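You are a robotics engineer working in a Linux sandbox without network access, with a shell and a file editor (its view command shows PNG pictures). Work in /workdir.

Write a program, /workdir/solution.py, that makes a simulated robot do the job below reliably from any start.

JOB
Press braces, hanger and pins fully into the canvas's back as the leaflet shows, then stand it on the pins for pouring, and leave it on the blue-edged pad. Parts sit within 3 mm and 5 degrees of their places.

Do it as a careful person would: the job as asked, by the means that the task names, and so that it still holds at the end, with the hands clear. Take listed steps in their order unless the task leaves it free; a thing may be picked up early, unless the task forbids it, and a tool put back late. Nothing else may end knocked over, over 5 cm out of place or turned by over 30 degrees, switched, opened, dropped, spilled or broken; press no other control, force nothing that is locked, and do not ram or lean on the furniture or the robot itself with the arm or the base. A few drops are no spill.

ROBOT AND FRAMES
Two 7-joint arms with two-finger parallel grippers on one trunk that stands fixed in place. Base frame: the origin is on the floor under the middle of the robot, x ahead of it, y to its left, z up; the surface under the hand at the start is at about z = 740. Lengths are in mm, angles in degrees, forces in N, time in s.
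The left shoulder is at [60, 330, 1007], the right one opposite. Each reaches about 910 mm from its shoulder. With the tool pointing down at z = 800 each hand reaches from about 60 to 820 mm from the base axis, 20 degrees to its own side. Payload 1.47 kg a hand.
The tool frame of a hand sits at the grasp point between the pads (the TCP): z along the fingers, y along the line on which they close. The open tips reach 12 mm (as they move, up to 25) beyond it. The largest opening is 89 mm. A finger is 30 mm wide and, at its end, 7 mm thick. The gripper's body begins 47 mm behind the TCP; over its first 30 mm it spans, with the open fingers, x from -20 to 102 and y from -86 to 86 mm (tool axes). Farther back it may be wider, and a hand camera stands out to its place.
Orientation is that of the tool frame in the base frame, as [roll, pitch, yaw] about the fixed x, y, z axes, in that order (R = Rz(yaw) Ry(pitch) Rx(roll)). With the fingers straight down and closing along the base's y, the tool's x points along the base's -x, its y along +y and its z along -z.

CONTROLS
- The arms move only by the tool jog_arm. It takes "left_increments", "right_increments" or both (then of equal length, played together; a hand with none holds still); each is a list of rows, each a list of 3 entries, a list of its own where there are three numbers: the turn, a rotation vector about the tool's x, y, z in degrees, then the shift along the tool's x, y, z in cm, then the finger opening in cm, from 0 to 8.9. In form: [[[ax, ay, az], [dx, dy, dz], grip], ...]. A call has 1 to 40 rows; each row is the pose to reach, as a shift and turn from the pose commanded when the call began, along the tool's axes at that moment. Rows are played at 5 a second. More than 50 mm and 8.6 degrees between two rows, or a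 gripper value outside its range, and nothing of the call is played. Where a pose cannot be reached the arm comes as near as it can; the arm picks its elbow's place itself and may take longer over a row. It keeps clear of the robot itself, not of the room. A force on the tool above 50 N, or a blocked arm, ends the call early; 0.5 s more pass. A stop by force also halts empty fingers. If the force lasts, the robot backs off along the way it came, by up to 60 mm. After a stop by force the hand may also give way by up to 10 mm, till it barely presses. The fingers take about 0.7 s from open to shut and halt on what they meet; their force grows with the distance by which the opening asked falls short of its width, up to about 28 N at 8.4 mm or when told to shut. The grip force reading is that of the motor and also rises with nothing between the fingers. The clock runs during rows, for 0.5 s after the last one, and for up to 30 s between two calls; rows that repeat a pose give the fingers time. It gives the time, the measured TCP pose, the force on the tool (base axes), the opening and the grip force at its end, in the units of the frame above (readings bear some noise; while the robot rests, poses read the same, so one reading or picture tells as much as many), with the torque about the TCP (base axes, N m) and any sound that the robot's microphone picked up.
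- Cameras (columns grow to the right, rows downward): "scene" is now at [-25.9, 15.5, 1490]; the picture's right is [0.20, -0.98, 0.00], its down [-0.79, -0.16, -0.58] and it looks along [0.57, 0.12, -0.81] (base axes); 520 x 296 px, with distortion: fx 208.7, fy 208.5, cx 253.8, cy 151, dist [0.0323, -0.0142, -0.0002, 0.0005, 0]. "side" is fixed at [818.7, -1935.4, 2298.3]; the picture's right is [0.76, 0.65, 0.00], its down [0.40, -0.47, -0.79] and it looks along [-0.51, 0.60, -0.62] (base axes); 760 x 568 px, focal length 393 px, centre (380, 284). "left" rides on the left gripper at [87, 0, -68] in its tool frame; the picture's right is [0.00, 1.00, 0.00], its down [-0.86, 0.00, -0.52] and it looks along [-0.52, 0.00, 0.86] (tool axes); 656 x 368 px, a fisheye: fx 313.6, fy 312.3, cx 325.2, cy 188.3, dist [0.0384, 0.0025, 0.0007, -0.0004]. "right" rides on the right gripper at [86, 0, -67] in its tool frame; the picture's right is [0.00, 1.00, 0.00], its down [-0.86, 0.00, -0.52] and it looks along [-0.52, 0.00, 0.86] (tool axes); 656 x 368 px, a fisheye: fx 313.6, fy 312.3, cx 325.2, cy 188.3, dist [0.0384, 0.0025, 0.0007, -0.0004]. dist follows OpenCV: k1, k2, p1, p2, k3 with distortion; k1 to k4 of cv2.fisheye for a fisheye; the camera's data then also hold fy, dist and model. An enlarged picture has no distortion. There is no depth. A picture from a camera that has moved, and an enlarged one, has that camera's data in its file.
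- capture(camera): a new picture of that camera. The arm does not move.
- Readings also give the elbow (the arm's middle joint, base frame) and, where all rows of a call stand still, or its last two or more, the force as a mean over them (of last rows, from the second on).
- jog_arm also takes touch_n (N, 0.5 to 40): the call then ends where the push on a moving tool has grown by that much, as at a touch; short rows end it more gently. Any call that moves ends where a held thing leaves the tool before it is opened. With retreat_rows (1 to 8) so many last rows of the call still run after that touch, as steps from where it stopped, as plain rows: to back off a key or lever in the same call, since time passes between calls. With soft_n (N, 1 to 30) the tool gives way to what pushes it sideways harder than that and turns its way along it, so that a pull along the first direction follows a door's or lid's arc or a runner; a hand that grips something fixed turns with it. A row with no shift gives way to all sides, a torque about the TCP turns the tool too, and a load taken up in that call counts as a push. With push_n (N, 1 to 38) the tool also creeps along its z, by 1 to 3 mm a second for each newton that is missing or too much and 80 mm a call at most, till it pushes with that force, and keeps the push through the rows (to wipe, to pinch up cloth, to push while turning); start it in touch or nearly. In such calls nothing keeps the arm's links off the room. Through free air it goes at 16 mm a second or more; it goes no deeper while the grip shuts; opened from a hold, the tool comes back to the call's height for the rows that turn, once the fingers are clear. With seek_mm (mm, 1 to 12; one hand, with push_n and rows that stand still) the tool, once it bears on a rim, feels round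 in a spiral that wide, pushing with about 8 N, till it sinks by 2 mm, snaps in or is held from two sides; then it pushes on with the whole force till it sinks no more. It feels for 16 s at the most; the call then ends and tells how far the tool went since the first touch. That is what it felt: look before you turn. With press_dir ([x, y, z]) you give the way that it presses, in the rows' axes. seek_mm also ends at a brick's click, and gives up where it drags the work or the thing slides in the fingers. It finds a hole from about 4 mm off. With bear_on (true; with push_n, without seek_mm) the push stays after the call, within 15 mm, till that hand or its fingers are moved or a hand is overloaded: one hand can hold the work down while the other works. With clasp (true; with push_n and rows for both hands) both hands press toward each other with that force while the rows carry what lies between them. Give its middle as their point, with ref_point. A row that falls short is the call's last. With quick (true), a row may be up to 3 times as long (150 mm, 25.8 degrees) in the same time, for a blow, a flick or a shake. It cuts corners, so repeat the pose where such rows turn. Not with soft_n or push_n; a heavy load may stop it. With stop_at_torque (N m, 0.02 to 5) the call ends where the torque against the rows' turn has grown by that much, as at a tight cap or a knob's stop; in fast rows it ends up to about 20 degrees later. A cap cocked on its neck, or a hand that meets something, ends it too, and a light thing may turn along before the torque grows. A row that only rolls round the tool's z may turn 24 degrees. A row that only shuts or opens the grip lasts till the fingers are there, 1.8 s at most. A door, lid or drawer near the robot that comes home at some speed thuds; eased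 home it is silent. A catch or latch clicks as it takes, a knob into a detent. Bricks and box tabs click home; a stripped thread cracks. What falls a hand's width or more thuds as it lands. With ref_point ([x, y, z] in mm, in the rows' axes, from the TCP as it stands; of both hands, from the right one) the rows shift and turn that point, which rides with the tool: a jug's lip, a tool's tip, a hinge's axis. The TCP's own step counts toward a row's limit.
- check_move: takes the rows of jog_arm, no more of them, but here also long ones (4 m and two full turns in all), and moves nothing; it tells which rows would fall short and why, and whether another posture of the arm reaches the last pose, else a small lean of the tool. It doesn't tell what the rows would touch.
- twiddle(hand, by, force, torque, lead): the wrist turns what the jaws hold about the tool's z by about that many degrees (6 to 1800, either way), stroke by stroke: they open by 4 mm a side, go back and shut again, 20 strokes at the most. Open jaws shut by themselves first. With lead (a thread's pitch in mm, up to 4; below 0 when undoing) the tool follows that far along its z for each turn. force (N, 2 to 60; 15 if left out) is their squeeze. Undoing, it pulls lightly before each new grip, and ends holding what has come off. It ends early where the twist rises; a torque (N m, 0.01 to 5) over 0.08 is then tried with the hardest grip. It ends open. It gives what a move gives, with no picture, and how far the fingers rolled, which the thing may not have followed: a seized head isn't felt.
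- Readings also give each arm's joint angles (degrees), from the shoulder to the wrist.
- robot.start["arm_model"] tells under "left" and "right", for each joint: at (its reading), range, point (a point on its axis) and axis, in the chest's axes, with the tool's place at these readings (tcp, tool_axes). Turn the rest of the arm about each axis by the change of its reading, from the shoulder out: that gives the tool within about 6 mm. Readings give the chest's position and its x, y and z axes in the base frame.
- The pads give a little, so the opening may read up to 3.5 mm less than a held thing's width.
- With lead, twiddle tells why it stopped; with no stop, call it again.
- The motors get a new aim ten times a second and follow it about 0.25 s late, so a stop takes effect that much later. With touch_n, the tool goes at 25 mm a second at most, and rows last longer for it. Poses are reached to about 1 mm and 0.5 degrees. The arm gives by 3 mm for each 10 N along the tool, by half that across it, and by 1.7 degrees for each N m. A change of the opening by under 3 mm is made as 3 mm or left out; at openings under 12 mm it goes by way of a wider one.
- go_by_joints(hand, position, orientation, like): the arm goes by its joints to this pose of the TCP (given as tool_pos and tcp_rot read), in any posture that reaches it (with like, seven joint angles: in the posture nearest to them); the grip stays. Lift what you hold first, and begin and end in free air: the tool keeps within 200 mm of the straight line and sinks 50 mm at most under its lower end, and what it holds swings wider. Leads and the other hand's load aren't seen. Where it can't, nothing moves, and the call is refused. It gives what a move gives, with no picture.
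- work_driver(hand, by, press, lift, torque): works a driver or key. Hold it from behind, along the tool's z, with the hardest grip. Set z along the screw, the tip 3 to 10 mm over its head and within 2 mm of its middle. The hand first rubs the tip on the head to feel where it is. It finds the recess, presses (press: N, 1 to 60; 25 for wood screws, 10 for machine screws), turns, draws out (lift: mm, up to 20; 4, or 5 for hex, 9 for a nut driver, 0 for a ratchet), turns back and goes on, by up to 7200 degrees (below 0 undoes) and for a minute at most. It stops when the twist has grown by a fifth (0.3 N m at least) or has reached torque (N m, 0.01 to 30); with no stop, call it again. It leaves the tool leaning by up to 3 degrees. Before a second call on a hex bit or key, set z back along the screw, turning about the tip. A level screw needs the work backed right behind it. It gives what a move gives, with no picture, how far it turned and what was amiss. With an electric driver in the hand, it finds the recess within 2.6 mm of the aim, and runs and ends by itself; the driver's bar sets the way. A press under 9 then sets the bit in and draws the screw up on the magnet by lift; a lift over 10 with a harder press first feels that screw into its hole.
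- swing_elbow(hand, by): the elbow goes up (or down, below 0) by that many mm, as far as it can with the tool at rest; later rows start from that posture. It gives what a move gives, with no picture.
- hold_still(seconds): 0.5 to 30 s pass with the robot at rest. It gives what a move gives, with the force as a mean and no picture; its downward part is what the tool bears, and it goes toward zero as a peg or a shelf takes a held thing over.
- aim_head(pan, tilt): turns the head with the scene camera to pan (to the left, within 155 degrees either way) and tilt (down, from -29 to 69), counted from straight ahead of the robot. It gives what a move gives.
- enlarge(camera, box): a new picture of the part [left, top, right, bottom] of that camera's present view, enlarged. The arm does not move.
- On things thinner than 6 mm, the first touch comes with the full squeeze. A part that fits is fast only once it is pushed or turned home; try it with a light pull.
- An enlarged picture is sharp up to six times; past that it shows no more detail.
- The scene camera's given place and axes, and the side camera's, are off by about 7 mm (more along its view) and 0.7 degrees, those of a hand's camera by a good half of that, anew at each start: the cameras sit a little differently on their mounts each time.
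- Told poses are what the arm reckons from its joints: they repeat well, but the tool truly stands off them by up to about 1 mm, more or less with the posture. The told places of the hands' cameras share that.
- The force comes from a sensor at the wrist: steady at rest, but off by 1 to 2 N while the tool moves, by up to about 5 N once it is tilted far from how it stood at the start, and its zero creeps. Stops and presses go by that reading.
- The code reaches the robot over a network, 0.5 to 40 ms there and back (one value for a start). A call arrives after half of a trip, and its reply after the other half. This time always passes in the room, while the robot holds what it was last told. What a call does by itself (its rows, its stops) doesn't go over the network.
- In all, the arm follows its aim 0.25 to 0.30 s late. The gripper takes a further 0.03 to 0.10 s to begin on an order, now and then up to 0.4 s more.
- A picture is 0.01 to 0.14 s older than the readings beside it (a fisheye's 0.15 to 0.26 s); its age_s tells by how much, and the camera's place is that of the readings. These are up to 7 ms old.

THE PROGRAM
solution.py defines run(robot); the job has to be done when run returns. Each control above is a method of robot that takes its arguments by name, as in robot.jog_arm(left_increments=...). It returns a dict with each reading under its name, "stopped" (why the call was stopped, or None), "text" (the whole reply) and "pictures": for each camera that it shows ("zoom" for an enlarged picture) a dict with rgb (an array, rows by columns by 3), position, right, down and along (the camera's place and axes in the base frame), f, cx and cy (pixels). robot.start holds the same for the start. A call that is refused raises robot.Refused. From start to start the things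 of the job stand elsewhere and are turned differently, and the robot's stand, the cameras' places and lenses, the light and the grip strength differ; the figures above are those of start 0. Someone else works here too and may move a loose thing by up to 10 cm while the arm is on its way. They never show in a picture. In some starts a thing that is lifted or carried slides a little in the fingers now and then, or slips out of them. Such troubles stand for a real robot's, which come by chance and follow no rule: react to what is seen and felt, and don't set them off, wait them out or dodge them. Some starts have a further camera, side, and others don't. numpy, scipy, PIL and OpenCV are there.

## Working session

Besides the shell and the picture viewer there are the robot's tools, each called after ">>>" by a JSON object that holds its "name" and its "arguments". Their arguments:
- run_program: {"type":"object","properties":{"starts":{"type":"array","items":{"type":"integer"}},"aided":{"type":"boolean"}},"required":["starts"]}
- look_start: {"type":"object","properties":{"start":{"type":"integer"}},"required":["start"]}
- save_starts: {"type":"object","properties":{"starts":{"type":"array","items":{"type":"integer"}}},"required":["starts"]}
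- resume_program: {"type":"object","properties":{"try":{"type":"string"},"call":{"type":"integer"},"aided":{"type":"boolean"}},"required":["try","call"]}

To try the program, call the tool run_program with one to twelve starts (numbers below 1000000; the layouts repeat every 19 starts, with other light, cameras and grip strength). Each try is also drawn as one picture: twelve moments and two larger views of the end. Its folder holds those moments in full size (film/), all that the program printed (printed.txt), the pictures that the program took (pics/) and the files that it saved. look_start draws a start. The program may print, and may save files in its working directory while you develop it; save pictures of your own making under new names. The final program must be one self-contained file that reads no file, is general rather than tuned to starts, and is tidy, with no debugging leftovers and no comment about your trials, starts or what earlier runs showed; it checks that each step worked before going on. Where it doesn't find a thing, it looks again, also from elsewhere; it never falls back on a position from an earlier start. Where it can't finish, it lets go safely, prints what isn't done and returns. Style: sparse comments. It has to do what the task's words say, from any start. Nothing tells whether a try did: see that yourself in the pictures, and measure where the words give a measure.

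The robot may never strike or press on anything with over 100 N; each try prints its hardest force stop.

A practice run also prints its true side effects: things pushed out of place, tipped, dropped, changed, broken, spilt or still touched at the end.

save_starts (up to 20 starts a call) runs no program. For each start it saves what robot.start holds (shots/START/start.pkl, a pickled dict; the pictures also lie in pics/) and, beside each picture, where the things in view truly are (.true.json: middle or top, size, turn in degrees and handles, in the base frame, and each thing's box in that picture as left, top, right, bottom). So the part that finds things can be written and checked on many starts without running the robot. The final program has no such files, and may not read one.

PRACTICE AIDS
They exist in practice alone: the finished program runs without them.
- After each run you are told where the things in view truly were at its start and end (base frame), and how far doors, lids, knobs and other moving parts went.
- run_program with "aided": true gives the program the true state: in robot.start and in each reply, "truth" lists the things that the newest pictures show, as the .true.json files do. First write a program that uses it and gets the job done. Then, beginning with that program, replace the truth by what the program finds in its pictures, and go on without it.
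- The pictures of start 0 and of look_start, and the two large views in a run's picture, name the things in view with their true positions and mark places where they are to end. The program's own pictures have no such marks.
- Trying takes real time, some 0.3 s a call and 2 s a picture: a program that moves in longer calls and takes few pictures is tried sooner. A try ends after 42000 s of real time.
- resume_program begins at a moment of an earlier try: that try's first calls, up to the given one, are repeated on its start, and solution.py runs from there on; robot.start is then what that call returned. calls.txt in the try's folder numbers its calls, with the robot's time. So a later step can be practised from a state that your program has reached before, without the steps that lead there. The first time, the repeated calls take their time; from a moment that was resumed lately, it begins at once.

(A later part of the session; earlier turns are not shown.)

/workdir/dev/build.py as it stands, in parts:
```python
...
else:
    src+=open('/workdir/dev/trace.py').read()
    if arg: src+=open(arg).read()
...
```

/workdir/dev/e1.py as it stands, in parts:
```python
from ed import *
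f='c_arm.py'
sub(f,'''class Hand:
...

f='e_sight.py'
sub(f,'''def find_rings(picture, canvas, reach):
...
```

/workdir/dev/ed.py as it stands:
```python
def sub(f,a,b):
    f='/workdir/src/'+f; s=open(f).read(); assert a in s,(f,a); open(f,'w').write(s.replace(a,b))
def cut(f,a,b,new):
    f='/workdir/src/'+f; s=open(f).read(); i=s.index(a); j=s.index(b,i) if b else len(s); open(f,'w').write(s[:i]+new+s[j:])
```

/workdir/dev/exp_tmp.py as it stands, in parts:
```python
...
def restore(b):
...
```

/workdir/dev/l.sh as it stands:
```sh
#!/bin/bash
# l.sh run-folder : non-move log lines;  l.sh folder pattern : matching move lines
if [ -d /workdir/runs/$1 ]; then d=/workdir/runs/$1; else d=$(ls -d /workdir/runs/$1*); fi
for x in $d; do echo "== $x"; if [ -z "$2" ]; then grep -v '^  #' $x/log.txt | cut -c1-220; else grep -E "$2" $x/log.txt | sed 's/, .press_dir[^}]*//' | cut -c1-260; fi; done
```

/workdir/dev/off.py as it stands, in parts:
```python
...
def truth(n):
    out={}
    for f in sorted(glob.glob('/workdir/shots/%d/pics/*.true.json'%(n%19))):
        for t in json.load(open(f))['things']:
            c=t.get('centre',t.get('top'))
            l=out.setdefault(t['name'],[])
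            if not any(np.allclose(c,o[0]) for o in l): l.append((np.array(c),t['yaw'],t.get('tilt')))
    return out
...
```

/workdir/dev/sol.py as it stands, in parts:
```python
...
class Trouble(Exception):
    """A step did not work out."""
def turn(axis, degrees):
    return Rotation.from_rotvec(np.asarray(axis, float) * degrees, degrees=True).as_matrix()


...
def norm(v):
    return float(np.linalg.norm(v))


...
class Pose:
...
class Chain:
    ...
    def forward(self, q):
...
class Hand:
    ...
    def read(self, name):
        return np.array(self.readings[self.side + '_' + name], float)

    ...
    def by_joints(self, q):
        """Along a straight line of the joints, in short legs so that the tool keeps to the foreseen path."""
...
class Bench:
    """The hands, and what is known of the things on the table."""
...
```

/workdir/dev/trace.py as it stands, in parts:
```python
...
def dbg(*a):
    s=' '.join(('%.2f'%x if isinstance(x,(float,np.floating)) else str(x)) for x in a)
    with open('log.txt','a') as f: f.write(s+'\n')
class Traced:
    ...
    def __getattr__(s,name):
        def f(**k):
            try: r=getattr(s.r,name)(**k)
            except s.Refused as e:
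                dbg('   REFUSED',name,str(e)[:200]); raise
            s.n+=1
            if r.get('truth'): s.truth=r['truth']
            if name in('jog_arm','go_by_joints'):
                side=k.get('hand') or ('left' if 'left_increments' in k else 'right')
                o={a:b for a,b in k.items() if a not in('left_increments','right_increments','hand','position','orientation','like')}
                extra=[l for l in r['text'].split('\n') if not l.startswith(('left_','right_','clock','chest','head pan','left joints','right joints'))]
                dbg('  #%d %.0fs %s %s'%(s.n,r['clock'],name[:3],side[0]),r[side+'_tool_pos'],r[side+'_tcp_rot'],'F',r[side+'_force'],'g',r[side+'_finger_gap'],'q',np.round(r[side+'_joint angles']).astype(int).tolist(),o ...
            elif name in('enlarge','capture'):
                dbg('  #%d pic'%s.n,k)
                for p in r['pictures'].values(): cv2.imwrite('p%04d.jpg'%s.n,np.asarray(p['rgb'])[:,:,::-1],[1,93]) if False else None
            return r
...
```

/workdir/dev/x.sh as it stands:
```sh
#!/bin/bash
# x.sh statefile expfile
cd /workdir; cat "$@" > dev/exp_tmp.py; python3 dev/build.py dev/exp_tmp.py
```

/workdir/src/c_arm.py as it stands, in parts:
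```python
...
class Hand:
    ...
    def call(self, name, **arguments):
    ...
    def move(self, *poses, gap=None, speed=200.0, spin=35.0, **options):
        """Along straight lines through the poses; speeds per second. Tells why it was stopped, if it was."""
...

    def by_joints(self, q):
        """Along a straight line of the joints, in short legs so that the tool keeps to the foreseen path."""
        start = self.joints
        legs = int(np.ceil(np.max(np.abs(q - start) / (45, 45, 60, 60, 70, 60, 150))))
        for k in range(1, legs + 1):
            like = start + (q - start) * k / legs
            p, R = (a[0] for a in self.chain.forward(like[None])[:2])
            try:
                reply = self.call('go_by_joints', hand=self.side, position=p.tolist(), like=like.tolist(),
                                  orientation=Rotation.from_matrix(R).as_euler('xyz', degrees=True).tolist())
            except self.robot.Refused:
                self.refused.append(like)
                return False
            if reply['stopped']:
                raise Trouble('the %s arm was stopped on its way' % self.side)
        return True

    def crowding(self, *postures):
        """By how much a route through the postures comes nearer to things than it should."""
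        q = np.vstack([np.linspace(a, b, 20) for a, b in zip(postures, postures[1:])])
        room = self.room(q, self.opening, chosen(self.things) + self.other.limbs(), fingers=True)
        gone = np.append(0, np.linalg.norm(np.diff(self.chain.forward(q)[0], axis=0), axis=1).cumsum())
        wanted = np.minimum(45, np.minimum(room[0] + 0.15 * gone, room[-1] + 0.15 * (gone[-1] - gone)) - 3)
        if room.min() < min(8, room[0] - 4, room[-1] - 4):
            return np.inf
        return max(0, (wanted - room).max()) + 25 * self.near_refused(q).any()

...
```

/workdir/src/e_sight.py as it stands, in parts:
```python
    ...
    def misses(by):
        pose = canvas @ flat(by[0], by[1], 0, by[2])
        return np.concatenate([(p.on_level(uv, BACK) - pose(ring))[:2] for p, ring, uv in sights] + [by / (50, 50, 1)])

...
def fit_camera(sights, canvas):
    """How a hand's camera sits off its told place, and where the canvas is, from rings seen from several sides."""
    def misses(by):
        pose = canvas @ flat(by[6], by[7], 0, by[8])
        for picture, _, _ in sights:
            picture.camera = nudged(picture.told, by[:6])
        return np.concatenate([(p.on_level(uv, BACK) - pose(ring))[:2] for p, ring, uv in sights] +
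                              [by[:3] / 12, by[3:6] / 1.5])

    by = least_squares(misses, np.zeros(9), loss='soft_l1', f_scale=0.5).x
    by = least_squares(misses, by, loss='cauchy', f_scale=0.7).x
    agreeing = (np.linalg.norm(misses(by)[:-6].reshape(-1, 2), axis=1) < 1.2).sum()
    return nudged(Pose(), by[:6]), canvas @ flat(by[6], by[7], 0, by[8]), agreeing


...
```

View /workdir/dev/a.png

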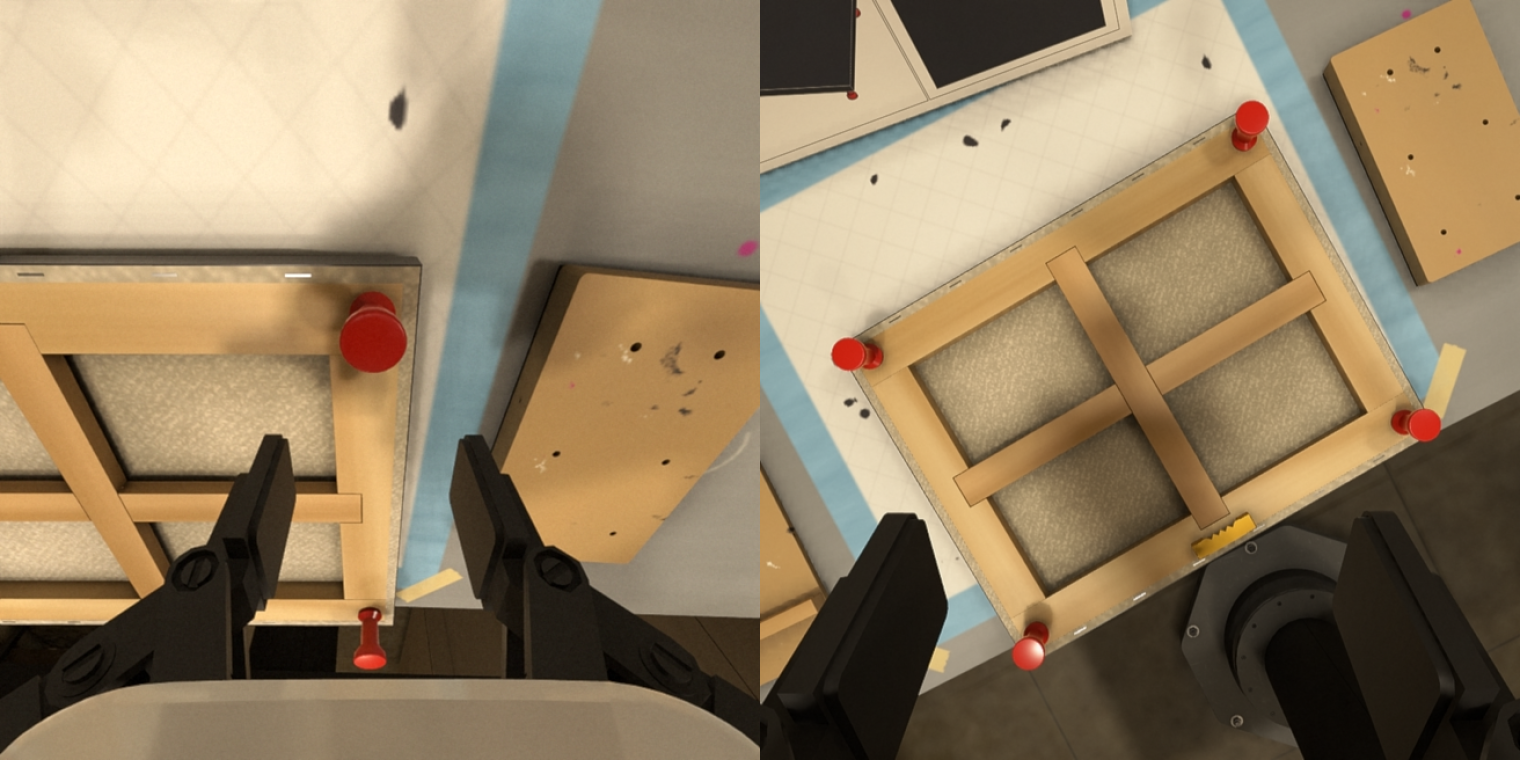

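```bash
cd /workdir; for r in runs/033_start*; do grep -B1 -H REFUSED $r/log.txt | grep -v '^--' | sed 's/runs.033_//; s/.log.txt//; s/F \[[^]]*\]//' | cut -c1-230; done | awk '!s[$0]++' | head -70
```

```text
start10-  #501 669s go_ r [817.9, -137.1, 948.6] [-135.0, 13.8, -64.5]  g 22.80 q [13, 41, -2, 77, 50, 26, 44]   
start10:   REFUSED go_by_joints it found no way there; nothing moved
start10-  #503 672s go_ r [775.5, -15.1, 1276.8] [-100.9, -9.9, -56.4]  g 22.80 q [30, 26, -5, 71, 59, 7, 22]   
start10-  #504 675s go_ r [363.3, 197.1, 1439.0] [-85.3, 3.1, -27.0]  g 22.80 q [49, -5, 19, 92, 77, -6, 18]   
start11-  #374 522s go_ r [579.7, -153.3, 1134.1] [116.1, -40.3, 86.8]  g 48.80 q [-56, -29, 53, 136, -60, -30, 26]   
start11:   REFUSED go_by_joints it found no way there; nothing moved
start11-  #375 524s go_ r [579.8, -154.0, 1159.6] [116.1, -40.2, 86.8]  g 48.80 q [-32, -21, 35, 134, -62, -19, 21]   
start11-  #769 1009s go_ l [477.0, 287.0, 1024.6] [-127.1, -31.0, -59.4]  g 88.80 q [-36, -41, 28, 155, -96, -13, 56]   
start11-crowded route 25
start14-  #391 535s go_ r [575.7, 26.8, 989.3] [150.6, -41.7, 73.3]  g 22.40 q [24, 10, 5, 123, -46, -4, 14]   
start14:   REFUSED go_by_joints it found no way there; nothing moved
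start14-crowded route 25
start14-  #392 540s go_ r [575.9, 27.3, 1040.5] [150.6, -41.7, 73.3]  g 22.40 q [9, 5, 24, 123, -21, 3, -10]   
start15-  #582 754s go_ r [643.0, -172.7, 1150.7] [124.4, -44.9, 79.7]  g 22.30 q [23, -6, -3, 129, 24, -10, -62]   
start15:   REFUSED go_by_joints it found no way there; nothing moved
start5-  #265 375s jog r [734.5, -289.0, 870.7] [-180.0, -0.3, 9.8]  g 48.80 q [4, 47, 0, 64, 0, 69, -6]   
start5:   REFUSED go_by_joints it found no way there; nothing moved
start5-crowded route 25
start5-  #314 453s go_ r [642.4, -292.7, 1160.1] [179.7, 0.1, 9.7]  g 48.80 q [4, 36, -1, 33, 0, 111, -6]   
start7-  #560 750s go_ r [573.4, -318.3, 853.7] [-150.7, 16.6, -114.1]  g 22.30 q [13, 9, -3, 140, 56, -4, 72]   stops so far: 1, the hardest at 50 N
start7:   REFUSED go_by_joints it found no way there; nothing moved
start7-  #562 753s go_ r [573.7, -318.1, 1040.2] [-150.6, 16.8, -114.0]  g 22.30 q [21, -15, -19, 134, -8, 28, 125]   stops so far: 1, the hardest at 50 N
start7-  #563 754s go_ r [623.6, -263.2, 1045.9] [-143.4, 30.7, -111.5]  g 22.30 q [36, -8, -28, 134, 9, 8, 120]   stops so far: 1, the hardest at 50 N
start7-  #614 821s go_ r [637.0, -277.6, 1096.3] [-131.9, 29.0, -95.6]  g 22.30 q [5, -8, 2, 127, 51, 12, 70]   stops so far: 1, the hardest at 50 N
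```

```bash
cd /workdir; sed -n '263,272p' runs/033_start5/calls.txt | cut -c1-400; grep -c . runs/033_start5/calls.txt; grep -il refus runs/033_start5/calls.txt; grep -A12 '#265 ' runs/033_start5/log.txt | cut -c1-200;  grep -B4 -A12 '#560 ' runs/033_start7/log.txt | cut -c1-170
```

```text
263 372.6 s jog_arm
264 373.6 s jog_arm
265 374.8 s jog_arm
266 380.4 s jog_arm
267 382.8 s jog_arm
268 384.6 s jog_arm
269 385.9 s jog_arm
270 386.9 s jog_arm
271 388.8 s go_by_joints
272 391.2 s go_by_joints
907
  #265 375s jog r [734.5, -289.0, 870.7] [-180.0, -0.3, 9.8] F [0.1, 0.3, 0.3] g 48.80 q [4, 47, 0, 64, 0, 69, -6]   
   REFUSED go_by_joints it found no way there; nothing moved
crowded route 25
   REFUSED go_by_joints it found no way there; nothing moved
crowded route 25
   REFUSED go_by_joints it found no way there; nothing moved
crowded route 25
   REFUSED go_by_joints it found no way there; nothing moved
TROUBLE fitting the hanger the right arm finds no way call 265
  #266 380s jog r [733.8, -289.3, 807.9] [180.0, 0.0, 9.8] F [0.1, 0.1, -0.1] g 48.80 q [4, 51, 0, 68, 0, 61, -6]   
  #267 383s jog r [733.9, -289.0, 763.7] [-180.0, 0.0, 9.7] F [-0.1, 0.2, 0.1] g 48.80 q [4, 55, 0, 68, 0, 57, -6] {'touch_n': 4}  
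  #268 385s jog r [734.0, -289.0, 764.0] [180.0, -0.1, 9.8] F [-0.1, 0.1, 0.2] g 61.60 q [4, 55, 0, 68, 0, 57, -6]   
  #269 386s jog r [734.0, -289.2, 814.3] [180.0, -0.1, 9.8] F [-0.1, 0.5, 0.1] g 61.60 q [4, 51, 0, 67, 0, 62, -6]   
  #556 745s jog r [488.2, -479.3, 822.2] [-179.7, 20.1, -160.7] F [-1.9, 0.6, 0.1] g 22.30 q [-15, 5, -5, 143, 39, 21, 105]   stops so far: 1, the hardest at 50 N
  #558 pic {'camera': 'right', 'box': [251, 194, 400, 343]}
held pin <[-17.6  -0.   31.6] [180. -65.   0.]> <[-17.5   0.4  31.9] [179.7 -64.9  -0. ]> 0.99 22.30
  #559 748s jog r [487.5, -479.3, 870.7] [-179.7, 20.1, -160.7] F [-1.7, 0.3, 0.1] g 22.30 q [-16, -3, -7, 142, 28, 28, 115]   stops so far: 1, the hardest at 50 N
  #560 750s go_ r [573.4, -318.3, 853.7] [-150.7, 16.6, -114.1] F [-2.0, 0.3, 0.2] g 22.30 q [13, 9, -3, 140, 56, -4, 72]   stops so far: 1, the hardest at 50 N
   REFUSED go_by_joints it found no way there; nothing moved
  #561 751s jog r [573.7, -318.1, 870.1] [-150.7, 16.7, -114.1] F [-1.9, 0.2, -0.1] g 22.30 q [24, 6, -16, 142, 41, -2, 85]   stops so far: 1, the hardest at 50 N
  #562 753s go_ r [573.7, -318.1, 1040.2] [-150.6, 16.8, -114.0] F [-2.2, 0.3, 0.2] g 22.30 q [21, -15, -19, 134, -8, 28, 125]   stops so far: 1, the hardest at 50 N
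   REFUSED go_by_joints it found no way there; nothing moved
  #563 754s go_ r [623.6, -263.2, 1045.9] [-143.4, 30.7, -111.5] F [-2.7, 0.2, 0.2] g 22.30 q [36, -8, -28, 134, 9, 8, 120]   stops so far: 1, the hardest at 50 N
   REFUSED go_by_joints it found no way there; nothing moved
   REFUSED go_by_joints it found no way there; nothing moved
TROUBLE fitting the third pin the right arm finds no way call 563
  #564 757s go_ r [488.5, -478.6, 870.6] [-179.9, 20.3, -160.4] F [-1.7, 0.2, 0.2] g 22.30 q [-5, -2, -17, 142, 28, 28, 115]   stops so far: 1, the hardest at 50 N
  #565 758s jog r [488.0, -480.3, 817.4] [-180.0, 19.9, -160.5] F [-1.9, 0.7, 0.2] g 22.30 q [-5, 6, -16, 142, 42, 22, 102]   stops so far: 1, the hardest at 50 N
  #566 761s jog r [488.1, -478.9, 773.1] [179.9, 19.9, -161.0] F [-2.0, 0.6, 0.6] g 22.30 q [-7, 14, -11, 140, 57, 17, 90] {'touch_n': 4}  stops so far: 1, the hardest at
  #567 763s jog r [488.1, -478.8, 773.2] [179.9, 19.9, -161.0] F [-1.9, 0.5, 0.6] g 35.60 q [-7, 14, -11, 140, 57, 17, 90]   stops so far: 1, the hardest at 50 N
```

```bash
cd /workdir; python3 - <<'E'
import re
s=open('dev/trace.py').read()
s=s.replace("dbg('   REFUSED',name,str(e)[:200])","dbg('   REFUSED',name,str(e)[:200],{a:np.round(b).tolist() for a,b in k.items() if a in('position','orientation','like')})")
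s=s.replace("extra=[l for l in r['text'].split('\\n') if not l.startswith(('left_','right_','clock','chest','head pan','left joints','right joints'))]","extra=[l for l in r['text'].split('\\n') if not l.startswith(('left_','right_','clock','chest','head pan','left joints','right joints','stops so far','stopped'))]")
s=s.replace("o or '',r['stopped'] or ''","o or '',(r['stopped'] or '')[:110]")
open('dev/trace.py','w').write(s)
E
cat dev/build.py; cat > /tmp/exp.py <<'E'
def run(robot):
    robot=Traced(robot); b=Bench(robot); restore(b)
    left,right=b.left,b.right
    side=Pose((734,-289,752),turn(Z,99.8)); 
    held=Pose((0,0,20),np.eye(3))
    dbg(right.pose,right.joints,left.pose)
    q0=right.joints
    for d in [(10,0,0,0,0,0,0),(-20,-10,20,10,0,0,0),(-30,-20,40,30,0,0,0),(0,-20,0,20,0,0,0),(0,-20,0,20,-30,-30,0),(-30,0,40,30,-20,-30,-30),(-20,0,0,20,0,0,0),(-20,-5,30,20,-20,-20,-20)]:
        like=q0+np.array(d); p,R=(a[0] for a in right.chain.forward(like[None])[:2])
        dbg('try',like,p)
        if p[2]<840: continue
        ok=right.by_joints(like)
        if ok: right.by_joints(q0)
E
grep -n "hand over" runs/033_start5/log.txt | cut -c1-400; tail -5 dev/exp_tmp.py
```

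```text
"""build.py [experiment file] -> solution.py ; 'final' strips #DBG lines"""
import sys, glob, re
arg=sys.argv[1] if len(sys.argv)>1 else None
src=''.join(open(f).read() for f in sorted(glob.glob('/workdir/src/*.py')))
if arg=='final':
    src=''.join(l for l in src.splitlines(True) if not l.rstrip().endswith('#DBG'))
    src=re.sub(r'\n{4,}','\n\n\n',src).rstrip()+'\n'
else:
    src+=open('/workdir/dev/trace.py').read()
    if arg: src+=open(arg).read()
    src+='\n_run=run\ndef run(robot):\n    _run(Traced(robot))\n'
open('/workdir/solution.py','w').write(src); open('/workdir/dev/sol.py','w').write(src)
compile(src,'solution.py','exec')
288:hand over 45 0 [Plan(number=0, posture=array([26.55, 29.56,  0.22, 97.04, 58.58, 47.24, 77.36]), cost=np.float64(0.4843029160463123)), Plan(number=0, posture=array([ -4.7 ,  19.24,   0.76, 109.56,  50.24,  66.02, -31.67]), cost=np.float64(0.3290643497026189))]
349:hand over 45 0 [Plan(number=0, posture=array([ 5.62, 32.  , 25.18, 98.91, 45.16, 39.88, 82.72]), cost=np.float64(0.526913210565862)), Plan(number=0, posture=array([ -4.97,  19.32,   1.08, 109.45,  50.14,  65.97, -31.58]), cost=np.float64(0.3319474411419777))]
    h.go(goal); show('moved')
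    for k in range(4): h.wait(); show('wait')
    for k in range(4):
        h.go(goal.moved(np.array((58.,65,-10)))); show('moved'); h.wait(); show('wait')
        h.go(goal); show('moved'); h.wait(); show('wait')
```

```bash
cd /workdir; cat > /tmp/exp.py <<'E'
def run(robot):
    b=Bench(robot); restore(b)
    left,right=b.left,b.right
    dbg(right.pose,right.joints,left.pose,left.joints)
    q0=right.joints; q1=np.array([26.55, 29.56,  0.22, 97.04, 58.58, 47.24, 77.36])
    for s in (1,0.75,0.5,0.25,0.1):
        like=q0+s*(q1-q0); p,R=(a[0] for a in right.chain.forward(like[None])[:2])
        dbg('try',s,like,p)
        ok=right.by_joints(like)
        if ok: right.by_joints(q0)
    for d in np.eye(7)*20:
        like=q0-d*(1,1,1,1,1,1,1); dbg('joint',d, right.chain.forward(like[None])[0])
        if right.by_joints(like): right.by_joints(q0)
E
sed 's/^RESUMED=.*/RESUMED=265/' runs/033_start5/state231.py > /tmp/st.py; dev/x.sh /tmp/st.py /tmp/exp.py
```

```text
(no output)
```

>>> {"name": "resume_program", "arguments": {"try": "runs/033_start5", "call": 265, "aided": true}}

```text
start 5: the program ran to its end; ended at 410 s after 26 calls; force stops 0; side effects: pour hanger is still touched; picture: runs/034_start5/film.png
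truly, at the start (base frame, mm): blue-edged pad top [655.0, 170.0, 740.0], turned -90.0 degrees; pouring canvas middle [699.0, 174.0, 749.0], turned -90.0 degrees; long brace middle [648.0, 516.0, 765.0], turned 15.0 degrees; short brace middle [663.0, 462.0, 765.0], turned -75.0 degrees; sawtooth hanger middle [738.0, -289.0, 746.0], turned -80.0 degrees; red push pin middle [548.0, -229.0, 750.0], turned 141.0 degrees; red push pin middle [758.0, -79.0, 750.0], turned 31.0 degrees; red push pin middle [580.0, -221.0, 750.0], turned -123.0 degrees; red push pin middle [621.0, -255.0, 750.0], turned -33.0 degrees; pin block middle [630.0, -145.0, 750.0], turned -90.0 degrees; brace rest middle [656.0, 489.0, 750.0], turned -75.0 degrees
truly, at the end (base frame, mm): blue-edged pad top [655.0, 170.0, 740.0], turned -90.0 degrees; pouring canvas middle [592.0, 140.0, 749.0], turned 90.0 degrees; long brace middle [592.0, 140.0, 753.0], turned 90.0 degrees; short brace middle [592.0, 140.0, 753.0], turned -90.0 degrees; sawtooth hanger middle [739.0, -288.0, 846.0], turned -80.0 degrees; red push pin middle [548.0, -229.0, 750.0], turned 141.0 degrees; red push pin middle [758.0, -79.0, 750.0], turned 31.0 degrees; red push pin middle [580.0, -221.0, 750.0], turned -123.0 degrees; red push pin middle [621.0, -255.0, 750.0], turned -33.0 degrees; pin block middle [630.0, -145.0, 750.0], turned -90.0 degrees; leaflet middle [966.0, 83.0, 873.0], turned -90.0 degrees; brace rest middle [656.0, 489.0, 750.0], turned -75.0 degrees
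```

```bash
cd /workdir; cut -c1-220 runs/034_start5/log.txt
```

```text
<[ 734.4 -289.2  870.5] [180.   -0.3   9.7]> [ 3.7 47.3 -0.4 63.7  0.4 68.7 -6.5] <[ 300.3  501.3 1006.3] [-179.8    0.4   35. ]> [-34.9 -36.   -0.3 142.2  -0.4  74.2   0. ]
try 1 [26.55 29.56  0.22 97.04 58.58 47.24 77.36] [591.08  61.84 906.75]
   REFUSED go_by_joints it found no way there; nothing moved {'position': [591.0, 62.0, 907.0], 'like': [27.0, 30.0, 0.0, 97.0, 59.0, 47.0, 77.0], 'orientation': [180.0, 45.0, -90.0]}
try 0.75 [20.84 33.99  0.06 88.71 44.03 52.61 56.39] [635.91   1.64 896.5 ]
  #269 378s go_ r [635.5, 1.9, 895.9] [-161.5, 31.6, -56.7] F [-0.4, 0.2, -0.2] g 48.80 q [19, 34, 2, 89, 43, 52, 57]   
  #270 381s go_ r [734.8, -289.0, 871.0] [180.0, -0.3, 9.5] F [0.0, 0.3, 0.2] g 48.80 q [4, 47, -1, 64, 1, 69, -6]   
try 0.50 [15.12 38.43 -0.09 80.37 29.49 57.97 35.43] [676.88 -77.88 883.74]
  #271 382s go_ r [676.6, -78.0, 883.0] [-159.0, 14.7, -33.1] F [-0.1, 0.0, -0.6] g 48.80 q [15, 38, 1, 80, 29, 58, 36]   
  #272 384s go_ r [734.9, -290.1, 870.6] [180.0, -0.1, 9.6] F [0.0, 0.0, 0.3] g 48.80 q [4, 48, -1, 63, 1, 69, -7]   
try 0.25 [ 9.41 42.86 -0.25 72.03 14.95 63.34 14.46] [ 711.11 -175.61  873.33]
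  #273 385s go_ r [711.2, -175.0, 873.6] [-166.7, 2.3, -11.4] F [-0.3, 0.4, 0.0] g 48.80 q [9, 43, 0, 72, 15, 63, 14]   
  #274 387s go_ r [734.3, -287.9, 870.3] [180.0, -0.4, 10.0] F [0.1, 0.1, 0.4] g 48.80 q [5, 47, -3, 64, 2, 68, -7]   
try 0.10 [ 5.99 45.53 -0.34 67.03  6.22 66.55  1.89] [ 726.78 -241.87  870.31]
  #275 388s go_ r [727.1, -241.4, 870.5] [-174.5, -0.5, 1.3] F [0.1, 0.3, 0.2] g 48.80 q [7, 46, -1, 67, 7, 67, 2]   
  #276 389s go_ r [734.2, -288.4, 869.8] [-179.9, -0.5, 9.5] F [-0.2, 0.2, 0.4] g 48.80 q [5, 47, -2, 64, 2, 68, -7]   
joint [20.  0.  0.  0.  0.  0.  0.] [[ 707.99 -521.84  870.27]]
  #277 391s go_ r [707.3, -522.3, 870.4] [179.9, -0.3, -10.2] F [-0.1, 0.2, 0.1] g 48.80 q [-16, 47, 0, 64, 0, 69, -6]   
  #278 392s go_ r [734.7, -286.1, 870.5] [179.9, -0.3, 9.7] F [0.3, 0.3, 0.4] g 48.80 q [4, 47, 0, 64, 0, 69, -6]   
joint [ 0. 20.  0.  0.  0.  0.  0.] [[ 740.59 -288.25 1109.67]]
  #279 393s go_ r [740.5, -287.5, 1111.6] [177.6, -20.3, 10.1] F [-0.1, 0.1, -0.1] g 48.80 q [4, 27, 0, 63, 0, 69, -6]   
  #280 395s go_ r [735.0, -288.5, 870.8] [-179.9, -0.4, 9.5] F [-0.3, 0.1, 0.1] g 48.80 q [3, 47, 0, 64, 0, 69, -6]   
joint [ 0.  0. 20.  0.  0.  0.  0.] [[ 723.54 -480.72  895.66]]
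  #281 397s go_ r [723.3, -479.6, 895.3] [165.4, -0.3, -3.5] F [-0.1, 0.1, 0.2] g 48.80 q [4, 47, -20, 64, 0, 69, -6]   
  #282 399s go_ r [735.1, -290.4, 869.9] [-179.9, -0.2, 9.8] F [-0.2, 0.2, 0.0] g 48.80 q [4, 48, -1, 63, 1, 69, -7]   
joint [ 0.  0.  0. 20.  0.  0.  0.] [[ 810.31 -283.26 1033.47]]
  #283 400s go_ r [810.4, -285.4, 1034.7] [177.8, -20.1, 10.2] F [-0.1, 0.1, -0.1] g 48.80 q [4, 48, 0, 43, 1, 69, -7]   
  #284 402s go_ r [734.5, -288.2, 870.2] [-179.9, -0.5, 9.8] F [0.0, 0.2, 0.0] g 48.80 q [4, 47, 0, 64, 0, 68, -6]   
joint [ 0.  0.  0.  0. 20.  0.  0.] [[ 742.93 -357.49  881.55]]
  #285 404s go_ r [742.7, -357.6, 881.9] [161.6, 3.0, 16.7] F [-0.2, 0.4, -0.1] g 48.80 q [4, 47, 0, 64, -20, 69, -6]   
  #286 405s go_ r [734.9, -288.4, 870.4] [-180.0, -0.1, 9.7] F [0.0, 0.1, 0.1] g 48.80 q [3, 48, 1, 63, -1, 69, -6]   
joint [ 0.  0.  0.  0.  0. 20.  0.] [[ 814.08 -284.13  911.58]]
  #287 407s go_ r [814.6, -284.3, 911.6] [177.6, -20.1, 10.2] F [-0.2, 0.1, -0.1] g 48.80 q [3, 48, 1, 63, -1, 49, -6]   
  #288 408s go_ r [734.2, -288.6, 869.8] [179.9, -0.3, 9.7] F [-0.3, 0.0, 0.2] g 48.80 q [3, 47, 1, 64, -1, 69, -6]   
joint [ 0.  0.  0.  0.  0.  0. 20.] [[ 734.59 -288.63  870.27]]
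  #289 409s go_ r [734.5, -288.6, 869.8] [179.9, -0.3, 29.9] F [-0.1, 0.3, 0.2] g 48.80 q [3, 47, 0, 64, 0, 69, -26]   
  #290 410s go_ r [734.5, -288.4, 869.8] [179.9, -0.3, 9.7] F [-0.1, 0.0, 0.1] g 48.80 q [4, 47, 0, 64, 0, 69, -6]   
```

```bash
cd /workdir/dev; cat > /tmp/e.py <<'E'
from ed import *
cut('c_arm.py','    def by_joints(self, q):','    def crowding(','''    def leg(self, q, halvings=3):
        """To a nearby posture; a leg that is refused is halved, and in the end jogged."""
        pose = Pose(*(a[0] for a in self.chain.forward(q[None])[:2]))
        try:
            stopped = self.call('go_by_joints', hand=self.side, position=pose.p.tolist(), like=q.tolist(),
                                orientation=Rotation.from_matrix(pose.R).as_euler('xyz', degrees=True).tolist())['stopped']
        except self.robot.Refused:
            if halvings:
                return self.leg((self.joints + q) / 2, halvings - 1) and self.leg(q, halvings - 1)
            stopped = self.move(pose)
            if not stopped and np.abs(self.joints - q).max() > 20:
                self.refused.append(q)
                return False
        if stopped:
            raise Trouble('the %s arm was stopped on its way' % self.side)
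        return True

    def by_joints(self, q):
        """Along a straight line of the joints, in short legs so that the tool keeps to the foreseen path."""
        legs = int(np.ceil(np.max(np.abs(q - self.joints) / (45, 45, 60, 60, 70, 60, 150))))
        return all(self.leg(posture) for posture in np.linspace(self.joints, q, legs + 1)[1:])

''')
sub('e_sight.py','''    agreeing = (np.linalg.norm(misses(by)[:-6].reshape(-1, 2), axis=1) < 1.2).sum()
''','''    allowed = [0.7 + norm(p.camera.p - canvas(ring)) / 130 for p, ring, _ in sights]
    agreeing = (np.linalg.norm(misses(by)[:-6].reshape(-1, 2), axis=1) < allowed).sum()
''')
E
cat ed.py; ./py /tmp/e.py; cat > /tmp/t.py <<'E'
from off import *
for n in range(19):
    T=truth(n); pad=T['blue-edged pad'][0][0]
    f=lambda k:(np.round(T[k][0][0][:2]-pad[:2]).astype(int).tolist(),int(T[k][0][1])) if k in T else None
    print(n,pad[:2],'canvas',f('pouring canvas'),'long',f('long brace'),'short',f('short brace'),'rest',f('brace rest'),'block',f('pin block'),'hanger',f('sawtooth hanger'),'leaf',f('leaflet'))
E
./py /tmp/t.py; cd ..; dev/l.sh 033_start12 | tail -12
```

```text
def sub(f,a,b):
    f='/workdir/src/'+f; s=open(f).read(); assert a in s,(f,a); open(f,'w').write(s.replace(a,b))
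def cut(f,a,b,new):
    f='/workdir/src/'+f; s=open(f).read(); i=s.index(a); j=s.index(b,i) if b else len(s); open(f,'w').write(s[:i]+new+s[j:])
0 [555. 170.] canvas ([-18, 6], 12) long ([1, 341], 17) short ([17, 287], -73) rest ([9, 314], -73) block ([-7, -308], -97) hanger ([103, -456], 73) leaf ([329, 101], -85)
1 [505. 120.] canvas ([-15, 29], 69) long ([49, 381], -19) short ([31, 328], -109) rest ([40, 355], -109) block ([101, -269], -97) hanger ([-61, -265], -94) leaf ([316, 25], -90)
2 [505.  20.] canvas ([-8, -3], -6) long ([-92, 356], 1) short ([-91, 300], -89) rest ([-91, 328], -89) block ([-25, -315], -90) hanger ([129, -312], -119) leaf ([327, 3], -88)
3 [655. -30.] canvas ([9, 10], -45) long ([39, 357], -2) short ([36, 301], -92) rest None block ([-25, -315], -90) hanger ([-121, -256], 54) leaf None
4 [655. 120.] canvas ([-8, 38], -95) long ([-60, 349], 4) short ([-56, 293], -86) rest ([-58, 321], -86) block ([-30, -279], -90) hanger ([-168, -320], -164) leaf None
5 [655. 170.] canvas ([44, 4], -90) long ([-7, 346], 15) short ([8, 292], -75) rest ([1, 319], -75) block ([-25, -315], -90) hanger ([83, -459], -80) leaf None
6 [705.  70.] canvas ([-40, 8], 93) long ([-49, 352], -2) short ([-51, 296], -92) rest ([-50, 324], -92) block ([-28, -304], -93) hanger ([105, -282], 138) leaf None
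7 [655. -30.] canvas ([22, 61], 179) long ([-22, 320], 3) short ([-19, 264], -87) rest ([-21, 292], -87) block ([-107, -299], -90) hanger ([28, -478], -43) leaf None
8 [605. 170.] canvas ([-1, -16], 105) long ([-47, 373], -22) short ([-68, 321], -112) rest ([-57, 347], -112) block ([-115, -318], -91) hanger ([24, -286], -38) leaf None
9 [505.  20.] canvas ([-8, 26], 97) long ([45, 351], -13) short ([33, 296], -103) rest ([39, 324], -103) block ([-25, -315], -90) hanger ([-165, -439], -1) leaf ([287, 57], -90)
10 [705. -30.] canvas ([-13, 43], -93) long ([-62, 371], -8) short ([-70, 316], -98) rest ([-66, 343], -98) block ([-13, -304], -99) hanger ([-146, -400], -57) leaf None
11 [505. 120.] canvas ([34, -15], 176) long ([66, 354], 3) short ([69, 298], -87) rest ([67, 326], -87) block ([-25, -315], -90) hanger ([-167, -408], 26) leaf None
12 [605.  20.] canvas ([36, 11], -105) long ([87, 339], -1) short ([87, 283], -91) rest ([87, 311], -91) block ([-36, -358], -104) hanger ([-138, -273], 110) leaf None
13 [605. 120.] canvas ([-11, 34], -91) long ([-24, 381], 5) short ([-19, 325], -85) rest ([-22, 353], -85) block ([-15, -289], -85) hanger ([107, -310], 86) leaf ([280, -138], -81)
14 [505. 120.] canvas ([16, 20], 16) long ([-33, 362], 4) short ([-29, 306], -86) rest ([-31, 334], -86) block ([13, -331], -104) hanger ([-184, -258], 1) leaf ([347, 3], -91)
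15 [555. -30.] canvas ([10, 39], -85) long ([65, 353], 5) short ([70, 297], -85) rest ([68, 325], -85) block ([-110, -269], -91) hanger ([20, -361], 91) leaf None
16 [555.  20.] canvas ([27, 55], -94) long ([-59, 378], 12) short ([-48, 323], -78) rest ([-54, 350], -78) block ([-25, -315], -90) hanger ([221, -284], -3) leaf None
17 [605. 120.] canvas ([13, 14], -171) long ([-4, 366], -18) short ([-22, 313], -108) rest None block ([-25, -315], -90) hanger ([180, -370], 113) leaf None
18 [505.  20.] canvas ([21, -22], 14) long ([-15, 379], -22) short ([-37, 327], -112) rest ([-26, 353], -112) block ([-25, -315], -90) hanger ([161, -255], -43) leaf ([343, -13], -89)
   -> <[534.1  16.5 758. ] [-0.  -0.  91.1]> [{'centre': [534.0, 16.0, 749.0], 'yaw': 91.0, 'tilt': 0}]
lay out <[532.6  17.3 758. ] [ 0.   0.  90.9]> 1.63 0.23
long brace [(np.float64(0.9), [693.0, 359.0, 768.0]), (np.float64(0.08), [605.0, 227.0, 771.0]), (np.float64(0.0), [608.0, 251.0, 768.0]), (np.float64(0.0), [730.0, 302.0, 766.0]), (np.float64(0.08), [605.0, 227.0, 771.0
   -> <[692.9 359.1 768.3] [ -0.    0.  179.2]> [{'centre': [692.0, 359.0, 765.0], 'yaw': -1.0, 'tilt': 0}]
TROUBLE fitting the long brace the left hand cannot reach there call 193
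canvas 0.80 <[534.   16.6 758. ] [-0.  -0.  91.1]> [np.float64(1.049999995023983), np.float64(-0.04999999502398281)]
back up 1.99
   -> <[533.8  16.6 758. ] [-0.  -0.  91.1]> [{'centre': [534.0, 16.0, 749.0], 'yaw': 91.0, 'tilt': 0}]
lay out <[532.6  17.3 758. ] [ 0.   0.  90.9]> 1.31 0.20
long brace [(np.float64(0.91), [693.0, 359.0, 769.0]), (np.float64(0.09), [604.0, 227.0, 771.0]), (np.float64(0.0), [613.0, 253.0, 772.0]), (np.float64(0.0), [730.0, 302.0, 766.0]), (np.float64(0.09), [604.0, 227.0, 771.
   -> <[692.6 359.2 768.5] [ -0.    0.  179.2]> [{'centre': [692.0, 359.0, 765.0], 'yaw': -1.0, 'tilt': 0}]
TROUBLE fitting the long brace the left hand cannot reach there call 202
```

```bash
cd /workdir; for r in runs/033_start*; do echo "$r: $(awk '/^STATE [0-9]+ 5 /{f=1} /^STATE [0-9]+ 7 /{f=0} f' $r/log.txt | grep -E '^(lay [0-9-]|wiggled|press|STATE|held)' | sed -E 's/^press .*\] /P /; s/STATE.*/|/; s/^held <\[([^]]*)\] \[([^]]*)\]>.*//' | tr '\n' ' ')"; done | cut -c10-420; awk '/^STATE [0-9]+ 6 /{f=1} /TROUBLE/{f=0} f' runs/033_start13/log.txt | grep -vE "^(short|back|canvas)" | tail -42 | head -34 | cut -c1-200
```

```text
start10: |  lay 2.24 [0.06 0.   0.  ] P 1.63 |  lay 1.77 [-0.03  0.04  0.02] P 1.63 
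start11: |  lay 1.80 [-0.06 -0.02  0.01] P 2.03 |  lay 3.86 [0.02 0.32 0.13] wiggled 3.05 [-0.04  0.09  0.08] P 6.84 P 10.35 P 2.42  lay 3.40 [ 0.09  0.11 -0.03] P 2.14 
start12: | 
start13: |  lay 1.74 [-0.05  0.01  0.  ] P 1.64 |  lay 3.22 [ 0.    0.06 -0.01] P 6.14 P 9.55 P 1.83  lay 4.27 [ 0.02  0.03 -0.01] wiggled 0.51 [0.   0.2  0.05] P 1.55 
start14: |  lay 4.03 [ 0.46 -0.02  0.  ] wiggled -0.16 [ 0.05  0.01 -0.03] P 1.73 |  lay 3.99 [ 0.05 -0.08 -0.01] wiggled 0.51 [-0.01  0.12  0.  ] P 1.53 
start15: |  lay 2.99 [0.24 0.   0.05] P 1.73 |  lay 4.42 [ 0.01  0.15 -0.03] wiggled 0.36 [-0.03  0.19  0.01] P 1.54 
start16: 
start5: |  lay 1.99 [ 0.09 -0.03 -0.03] P 1.83 |  lay 4.74 [ 0.07 -0.04  0.01] wiggled 0.91 [0.07 0.17 0.21] P 1.83 
start6: |  lay 1.81 [0.05 0.01 0.07] P 2.03 |  lay 2.80 [ 0.02 -0.03  0.01] P 2.14 
start7: |  lay 2.36 [ 0.04  0.04 -0.13] P 1.63 |  lay 5.37 [0.05 0.04 0.02] wiggled 1.12 [0.02 0.17 0.01] P 1.52 
start8: |  lay 4.49 [0.33 0.09 0.05] wiggled 3.31 [-0.05  0.07  0.01] P 1.63 |  lay 4.37 [0.03 0.02 0.04] wiggled 0.17 [-0.02  0.09  0.  ] P 1.43 
start9: |  lay 1.15 [-0.04 -0.02  0.01] P 1.13 |  lay 2.24 [ 0.1 -0.1  0. ] P 1.23 
check canvas <[537.3 138.8 758. ] [-0.  -0.  90.5]> 0.52 [0.54 0.49]
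  #239 325s jog l [447.5, 138.3, 796.5] [-180.0, -0.2, -26.4] F [0.2, -0.1, 0.0] g 0.00 q [20, 10, 6, 137, -2, 33, 1]   
  #240 326s jog l [447.6, 138.3, 791.4] [-180.0, -0.2, -26.4] F [0.3, 0.3, 0.9] g 0.00 q [24, 11, 2, 137, -1, 32, 0] {'touch_n': 4} stopped in row 3 (left hand): the force on the tool changed by as mu
press left 0 short brace [ 0. 90.  0.] 9.55
  #241 329s jog l [448.5, 138.2, 791.2] [179.7, 1.0, -26.5] F [1.7, 0.5, 9.9] g 0.00 q [24, 12, 2, 135, 0, 34, 0] {'push_n': 12, 'press_dir': [-0.003490651415223732, 1.22514845490862e-16, 0.9999939076
    12 [1.7 0.5 9.9] [1.2  0.18 9.35] 0
  #242 331s jog l [448.9, 138.0, 790.9] [179.5, 2.0, -26.5] F [1.5, 0.2, 18.2] g 0.00 q [24, 12, 2, 134, 0, 36, 0] {'push_n': 20, 'press_dir': [0.01745240643728351, -0.005235166368767336, 0.9998339894
    20 [ 1.5  0.2 18.2] [ 1.6  -0.02  9.05] 0
  #243 334s jog l [448.9, 138.0, 790.9] [179.5, 2.1, -26.5] F [0.4, -0.6, 25.2] g 0.00 q [24, 12, 2, 134, 0, 36, 0] {'push_n': 26, 'press_dir': [0.03489949670250097, -0.00872121952873145, 0.9993527732
    26 [ 0.4 -0.6 25.2] [ 1.6  -0.02  9.05] 0
  #244 336s jog l [449.0, 138.1, 790.8] [179.2, 2.1, -26.5] F [0.4, 0.0, 31.7] g 0.00 q [24, 12, 2, 134, 1, 36, -1] {'push_n': 32, 'press_dir': [0.03664370870655628, -0.008720674702842475, 0.999290342
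    32 [ 0.4  0.  31.7] [1.7  0.08 8.95] 0
  #245 339s jog l [448.9, 138.2, 790.8] [179.2, 2.0, -26.5] F [1.9, -1.0, 37.8] g 0.00 q [24, 12, 2, 134, 1, 36, -1] {'push_n': 38, 'press_dir': [0.036643708706556276, -0.013952803251966118, 0.9992309
    38 [ 1.9 -1.  37.8] [1.6  0.18 8.95] 0
  #246 342s jog l [448.9, 138.1, 790.8] [179.3, 2.0, -26.5] F [1.5, -0.8, 38.0] g 0.00 q [24, 12, 2, 134, 0, 36, -1] {'push_n': 38, 'press_dir': [0.03489949670250097, -0.013953674956128294, 0.99929341
    38 [ 1.5 -0.8 38. ] [1.6  0.08 8.95] 0
  #247 343s jog l [446.2, 139.5, 793.2] [179.3, 4.0, -26.5] F [0.6, -0.1, 0.0] g 0.00 q [24, 12, 2, 133, 0, 39, -1]   
  #249 344s jog l [447.5, 138.0, 821.5] [179.8, 0.2, -26.5] F [0.7, -0.1, 0.0] g 0.00 q [24, 7, 2, 136, 0, 38, 0]   
  #250 345s jog l [447.2, 138.0, 870.5] [179.8, 0.2, -26.5] F [0.3, -0.1, -0.1] g 0.00 q [24, 1, 3, 133, 0, 46, 0]   
  #251 348s go_ l [626.7, 139.2, 869.7] [-179.9, 0.0, -18.6] F [0.4, 0.2, 0.1] g 0.00 q [19, 30, 0, 93, 0, 58, 0]   
  #252 349s jog l [627.8, 140.3, 822.0] [-179.9, 0.0, -18.6] F [0.4, 0.1, 0.0] g 0.00 q [19, 34, 0, 95, 0, 52, 0]   
  #253 351s jog l [627.8, 140.2, 822.1] [-179.9, 0.0, -18.6] F [0.5, 0.1, 0.2] g 0.00 q [19, 34, 0, 95, 0, 52, 0]   
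  #255 pic {'camera': 'left', 'box': [67, 0, 580, 368]}
check canvas <[536.7 138.8 758. ] [-0.  -0.  90.5]> 0.54 [0.48 0.63]
  #256 353s jog l [627.0, 138.7, 797.1] [-179.9, 0.0, -18.6] F [0.3, 0.2, 0.0] g 0.00 q [19, 36, 0, 96, 0, 48, 0]   
  #257 355s jog l [627.1, 139.4, 783.7] [-179.9, 0.1, -18.6] F [0.4, 0.1, 0.7] g 0.00 q [19, 37, 0, 96, 0, 47, 0] {'touch_n': 4} stopped in row 6 (left hand): the force on the tool changed by as much 
press left 0 short brace [ -0. -90.   0.] 1.83
  #258 357s jog l [628.0, 138.9, 783.4] [179.6, 0.8, -18.3] F [0.1, 0.8, 12.3] g 0.00 q [18, 38, 0, 94, 1, 48, 0] {'push_n': 12, 'press_dir': [0.0017453283658983088, 0.0017453257076118797, 0.999996953
    12 [ 0.1  0.8 12.3] [ 1.28 -0.7   1.53] 0
  #259 360s jog l [628.6, 138.9, 782.9] [179.6, 2.7, -18.6] F [-0.7, 0.3, 21.4] g 0.00 q [18, 40, 0, 92, 1, 52, 0] {'push_n': 20, 'press_dir': [0.013962180339145272, -0.006980579792697836, 0.999878157
    20 [-0.7  0.3 21.4] [ 1.88 -0.7   1.03] 0
  #260 362s jog l [628.7, 139.1, 782.9] [179.2, 2.7, -18.6] F [0.0, 0.1, 26.0] g 0.00 q [18, 40, 0, 92, 1, 52, -1] {'push_n': 26, 'press_dir': [0.04710645070964266, -0.006973510226107913, 0.9988655327
    26 [ 0.   0.1 26. ] [ 1.98 -0.5   1.03] 0
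  #261 365s jog l [628.7, 138.9, 782.9] [179.5, 2.7, -18.6] F [-0.5, 0.6, 32.7] g 0.00 q [18, 40, 0, 92, 1, 52, -1] {'push_n': 32, 'press_dir': [0.04710645070964265, -0.013946680573165435, 0.998792507
```

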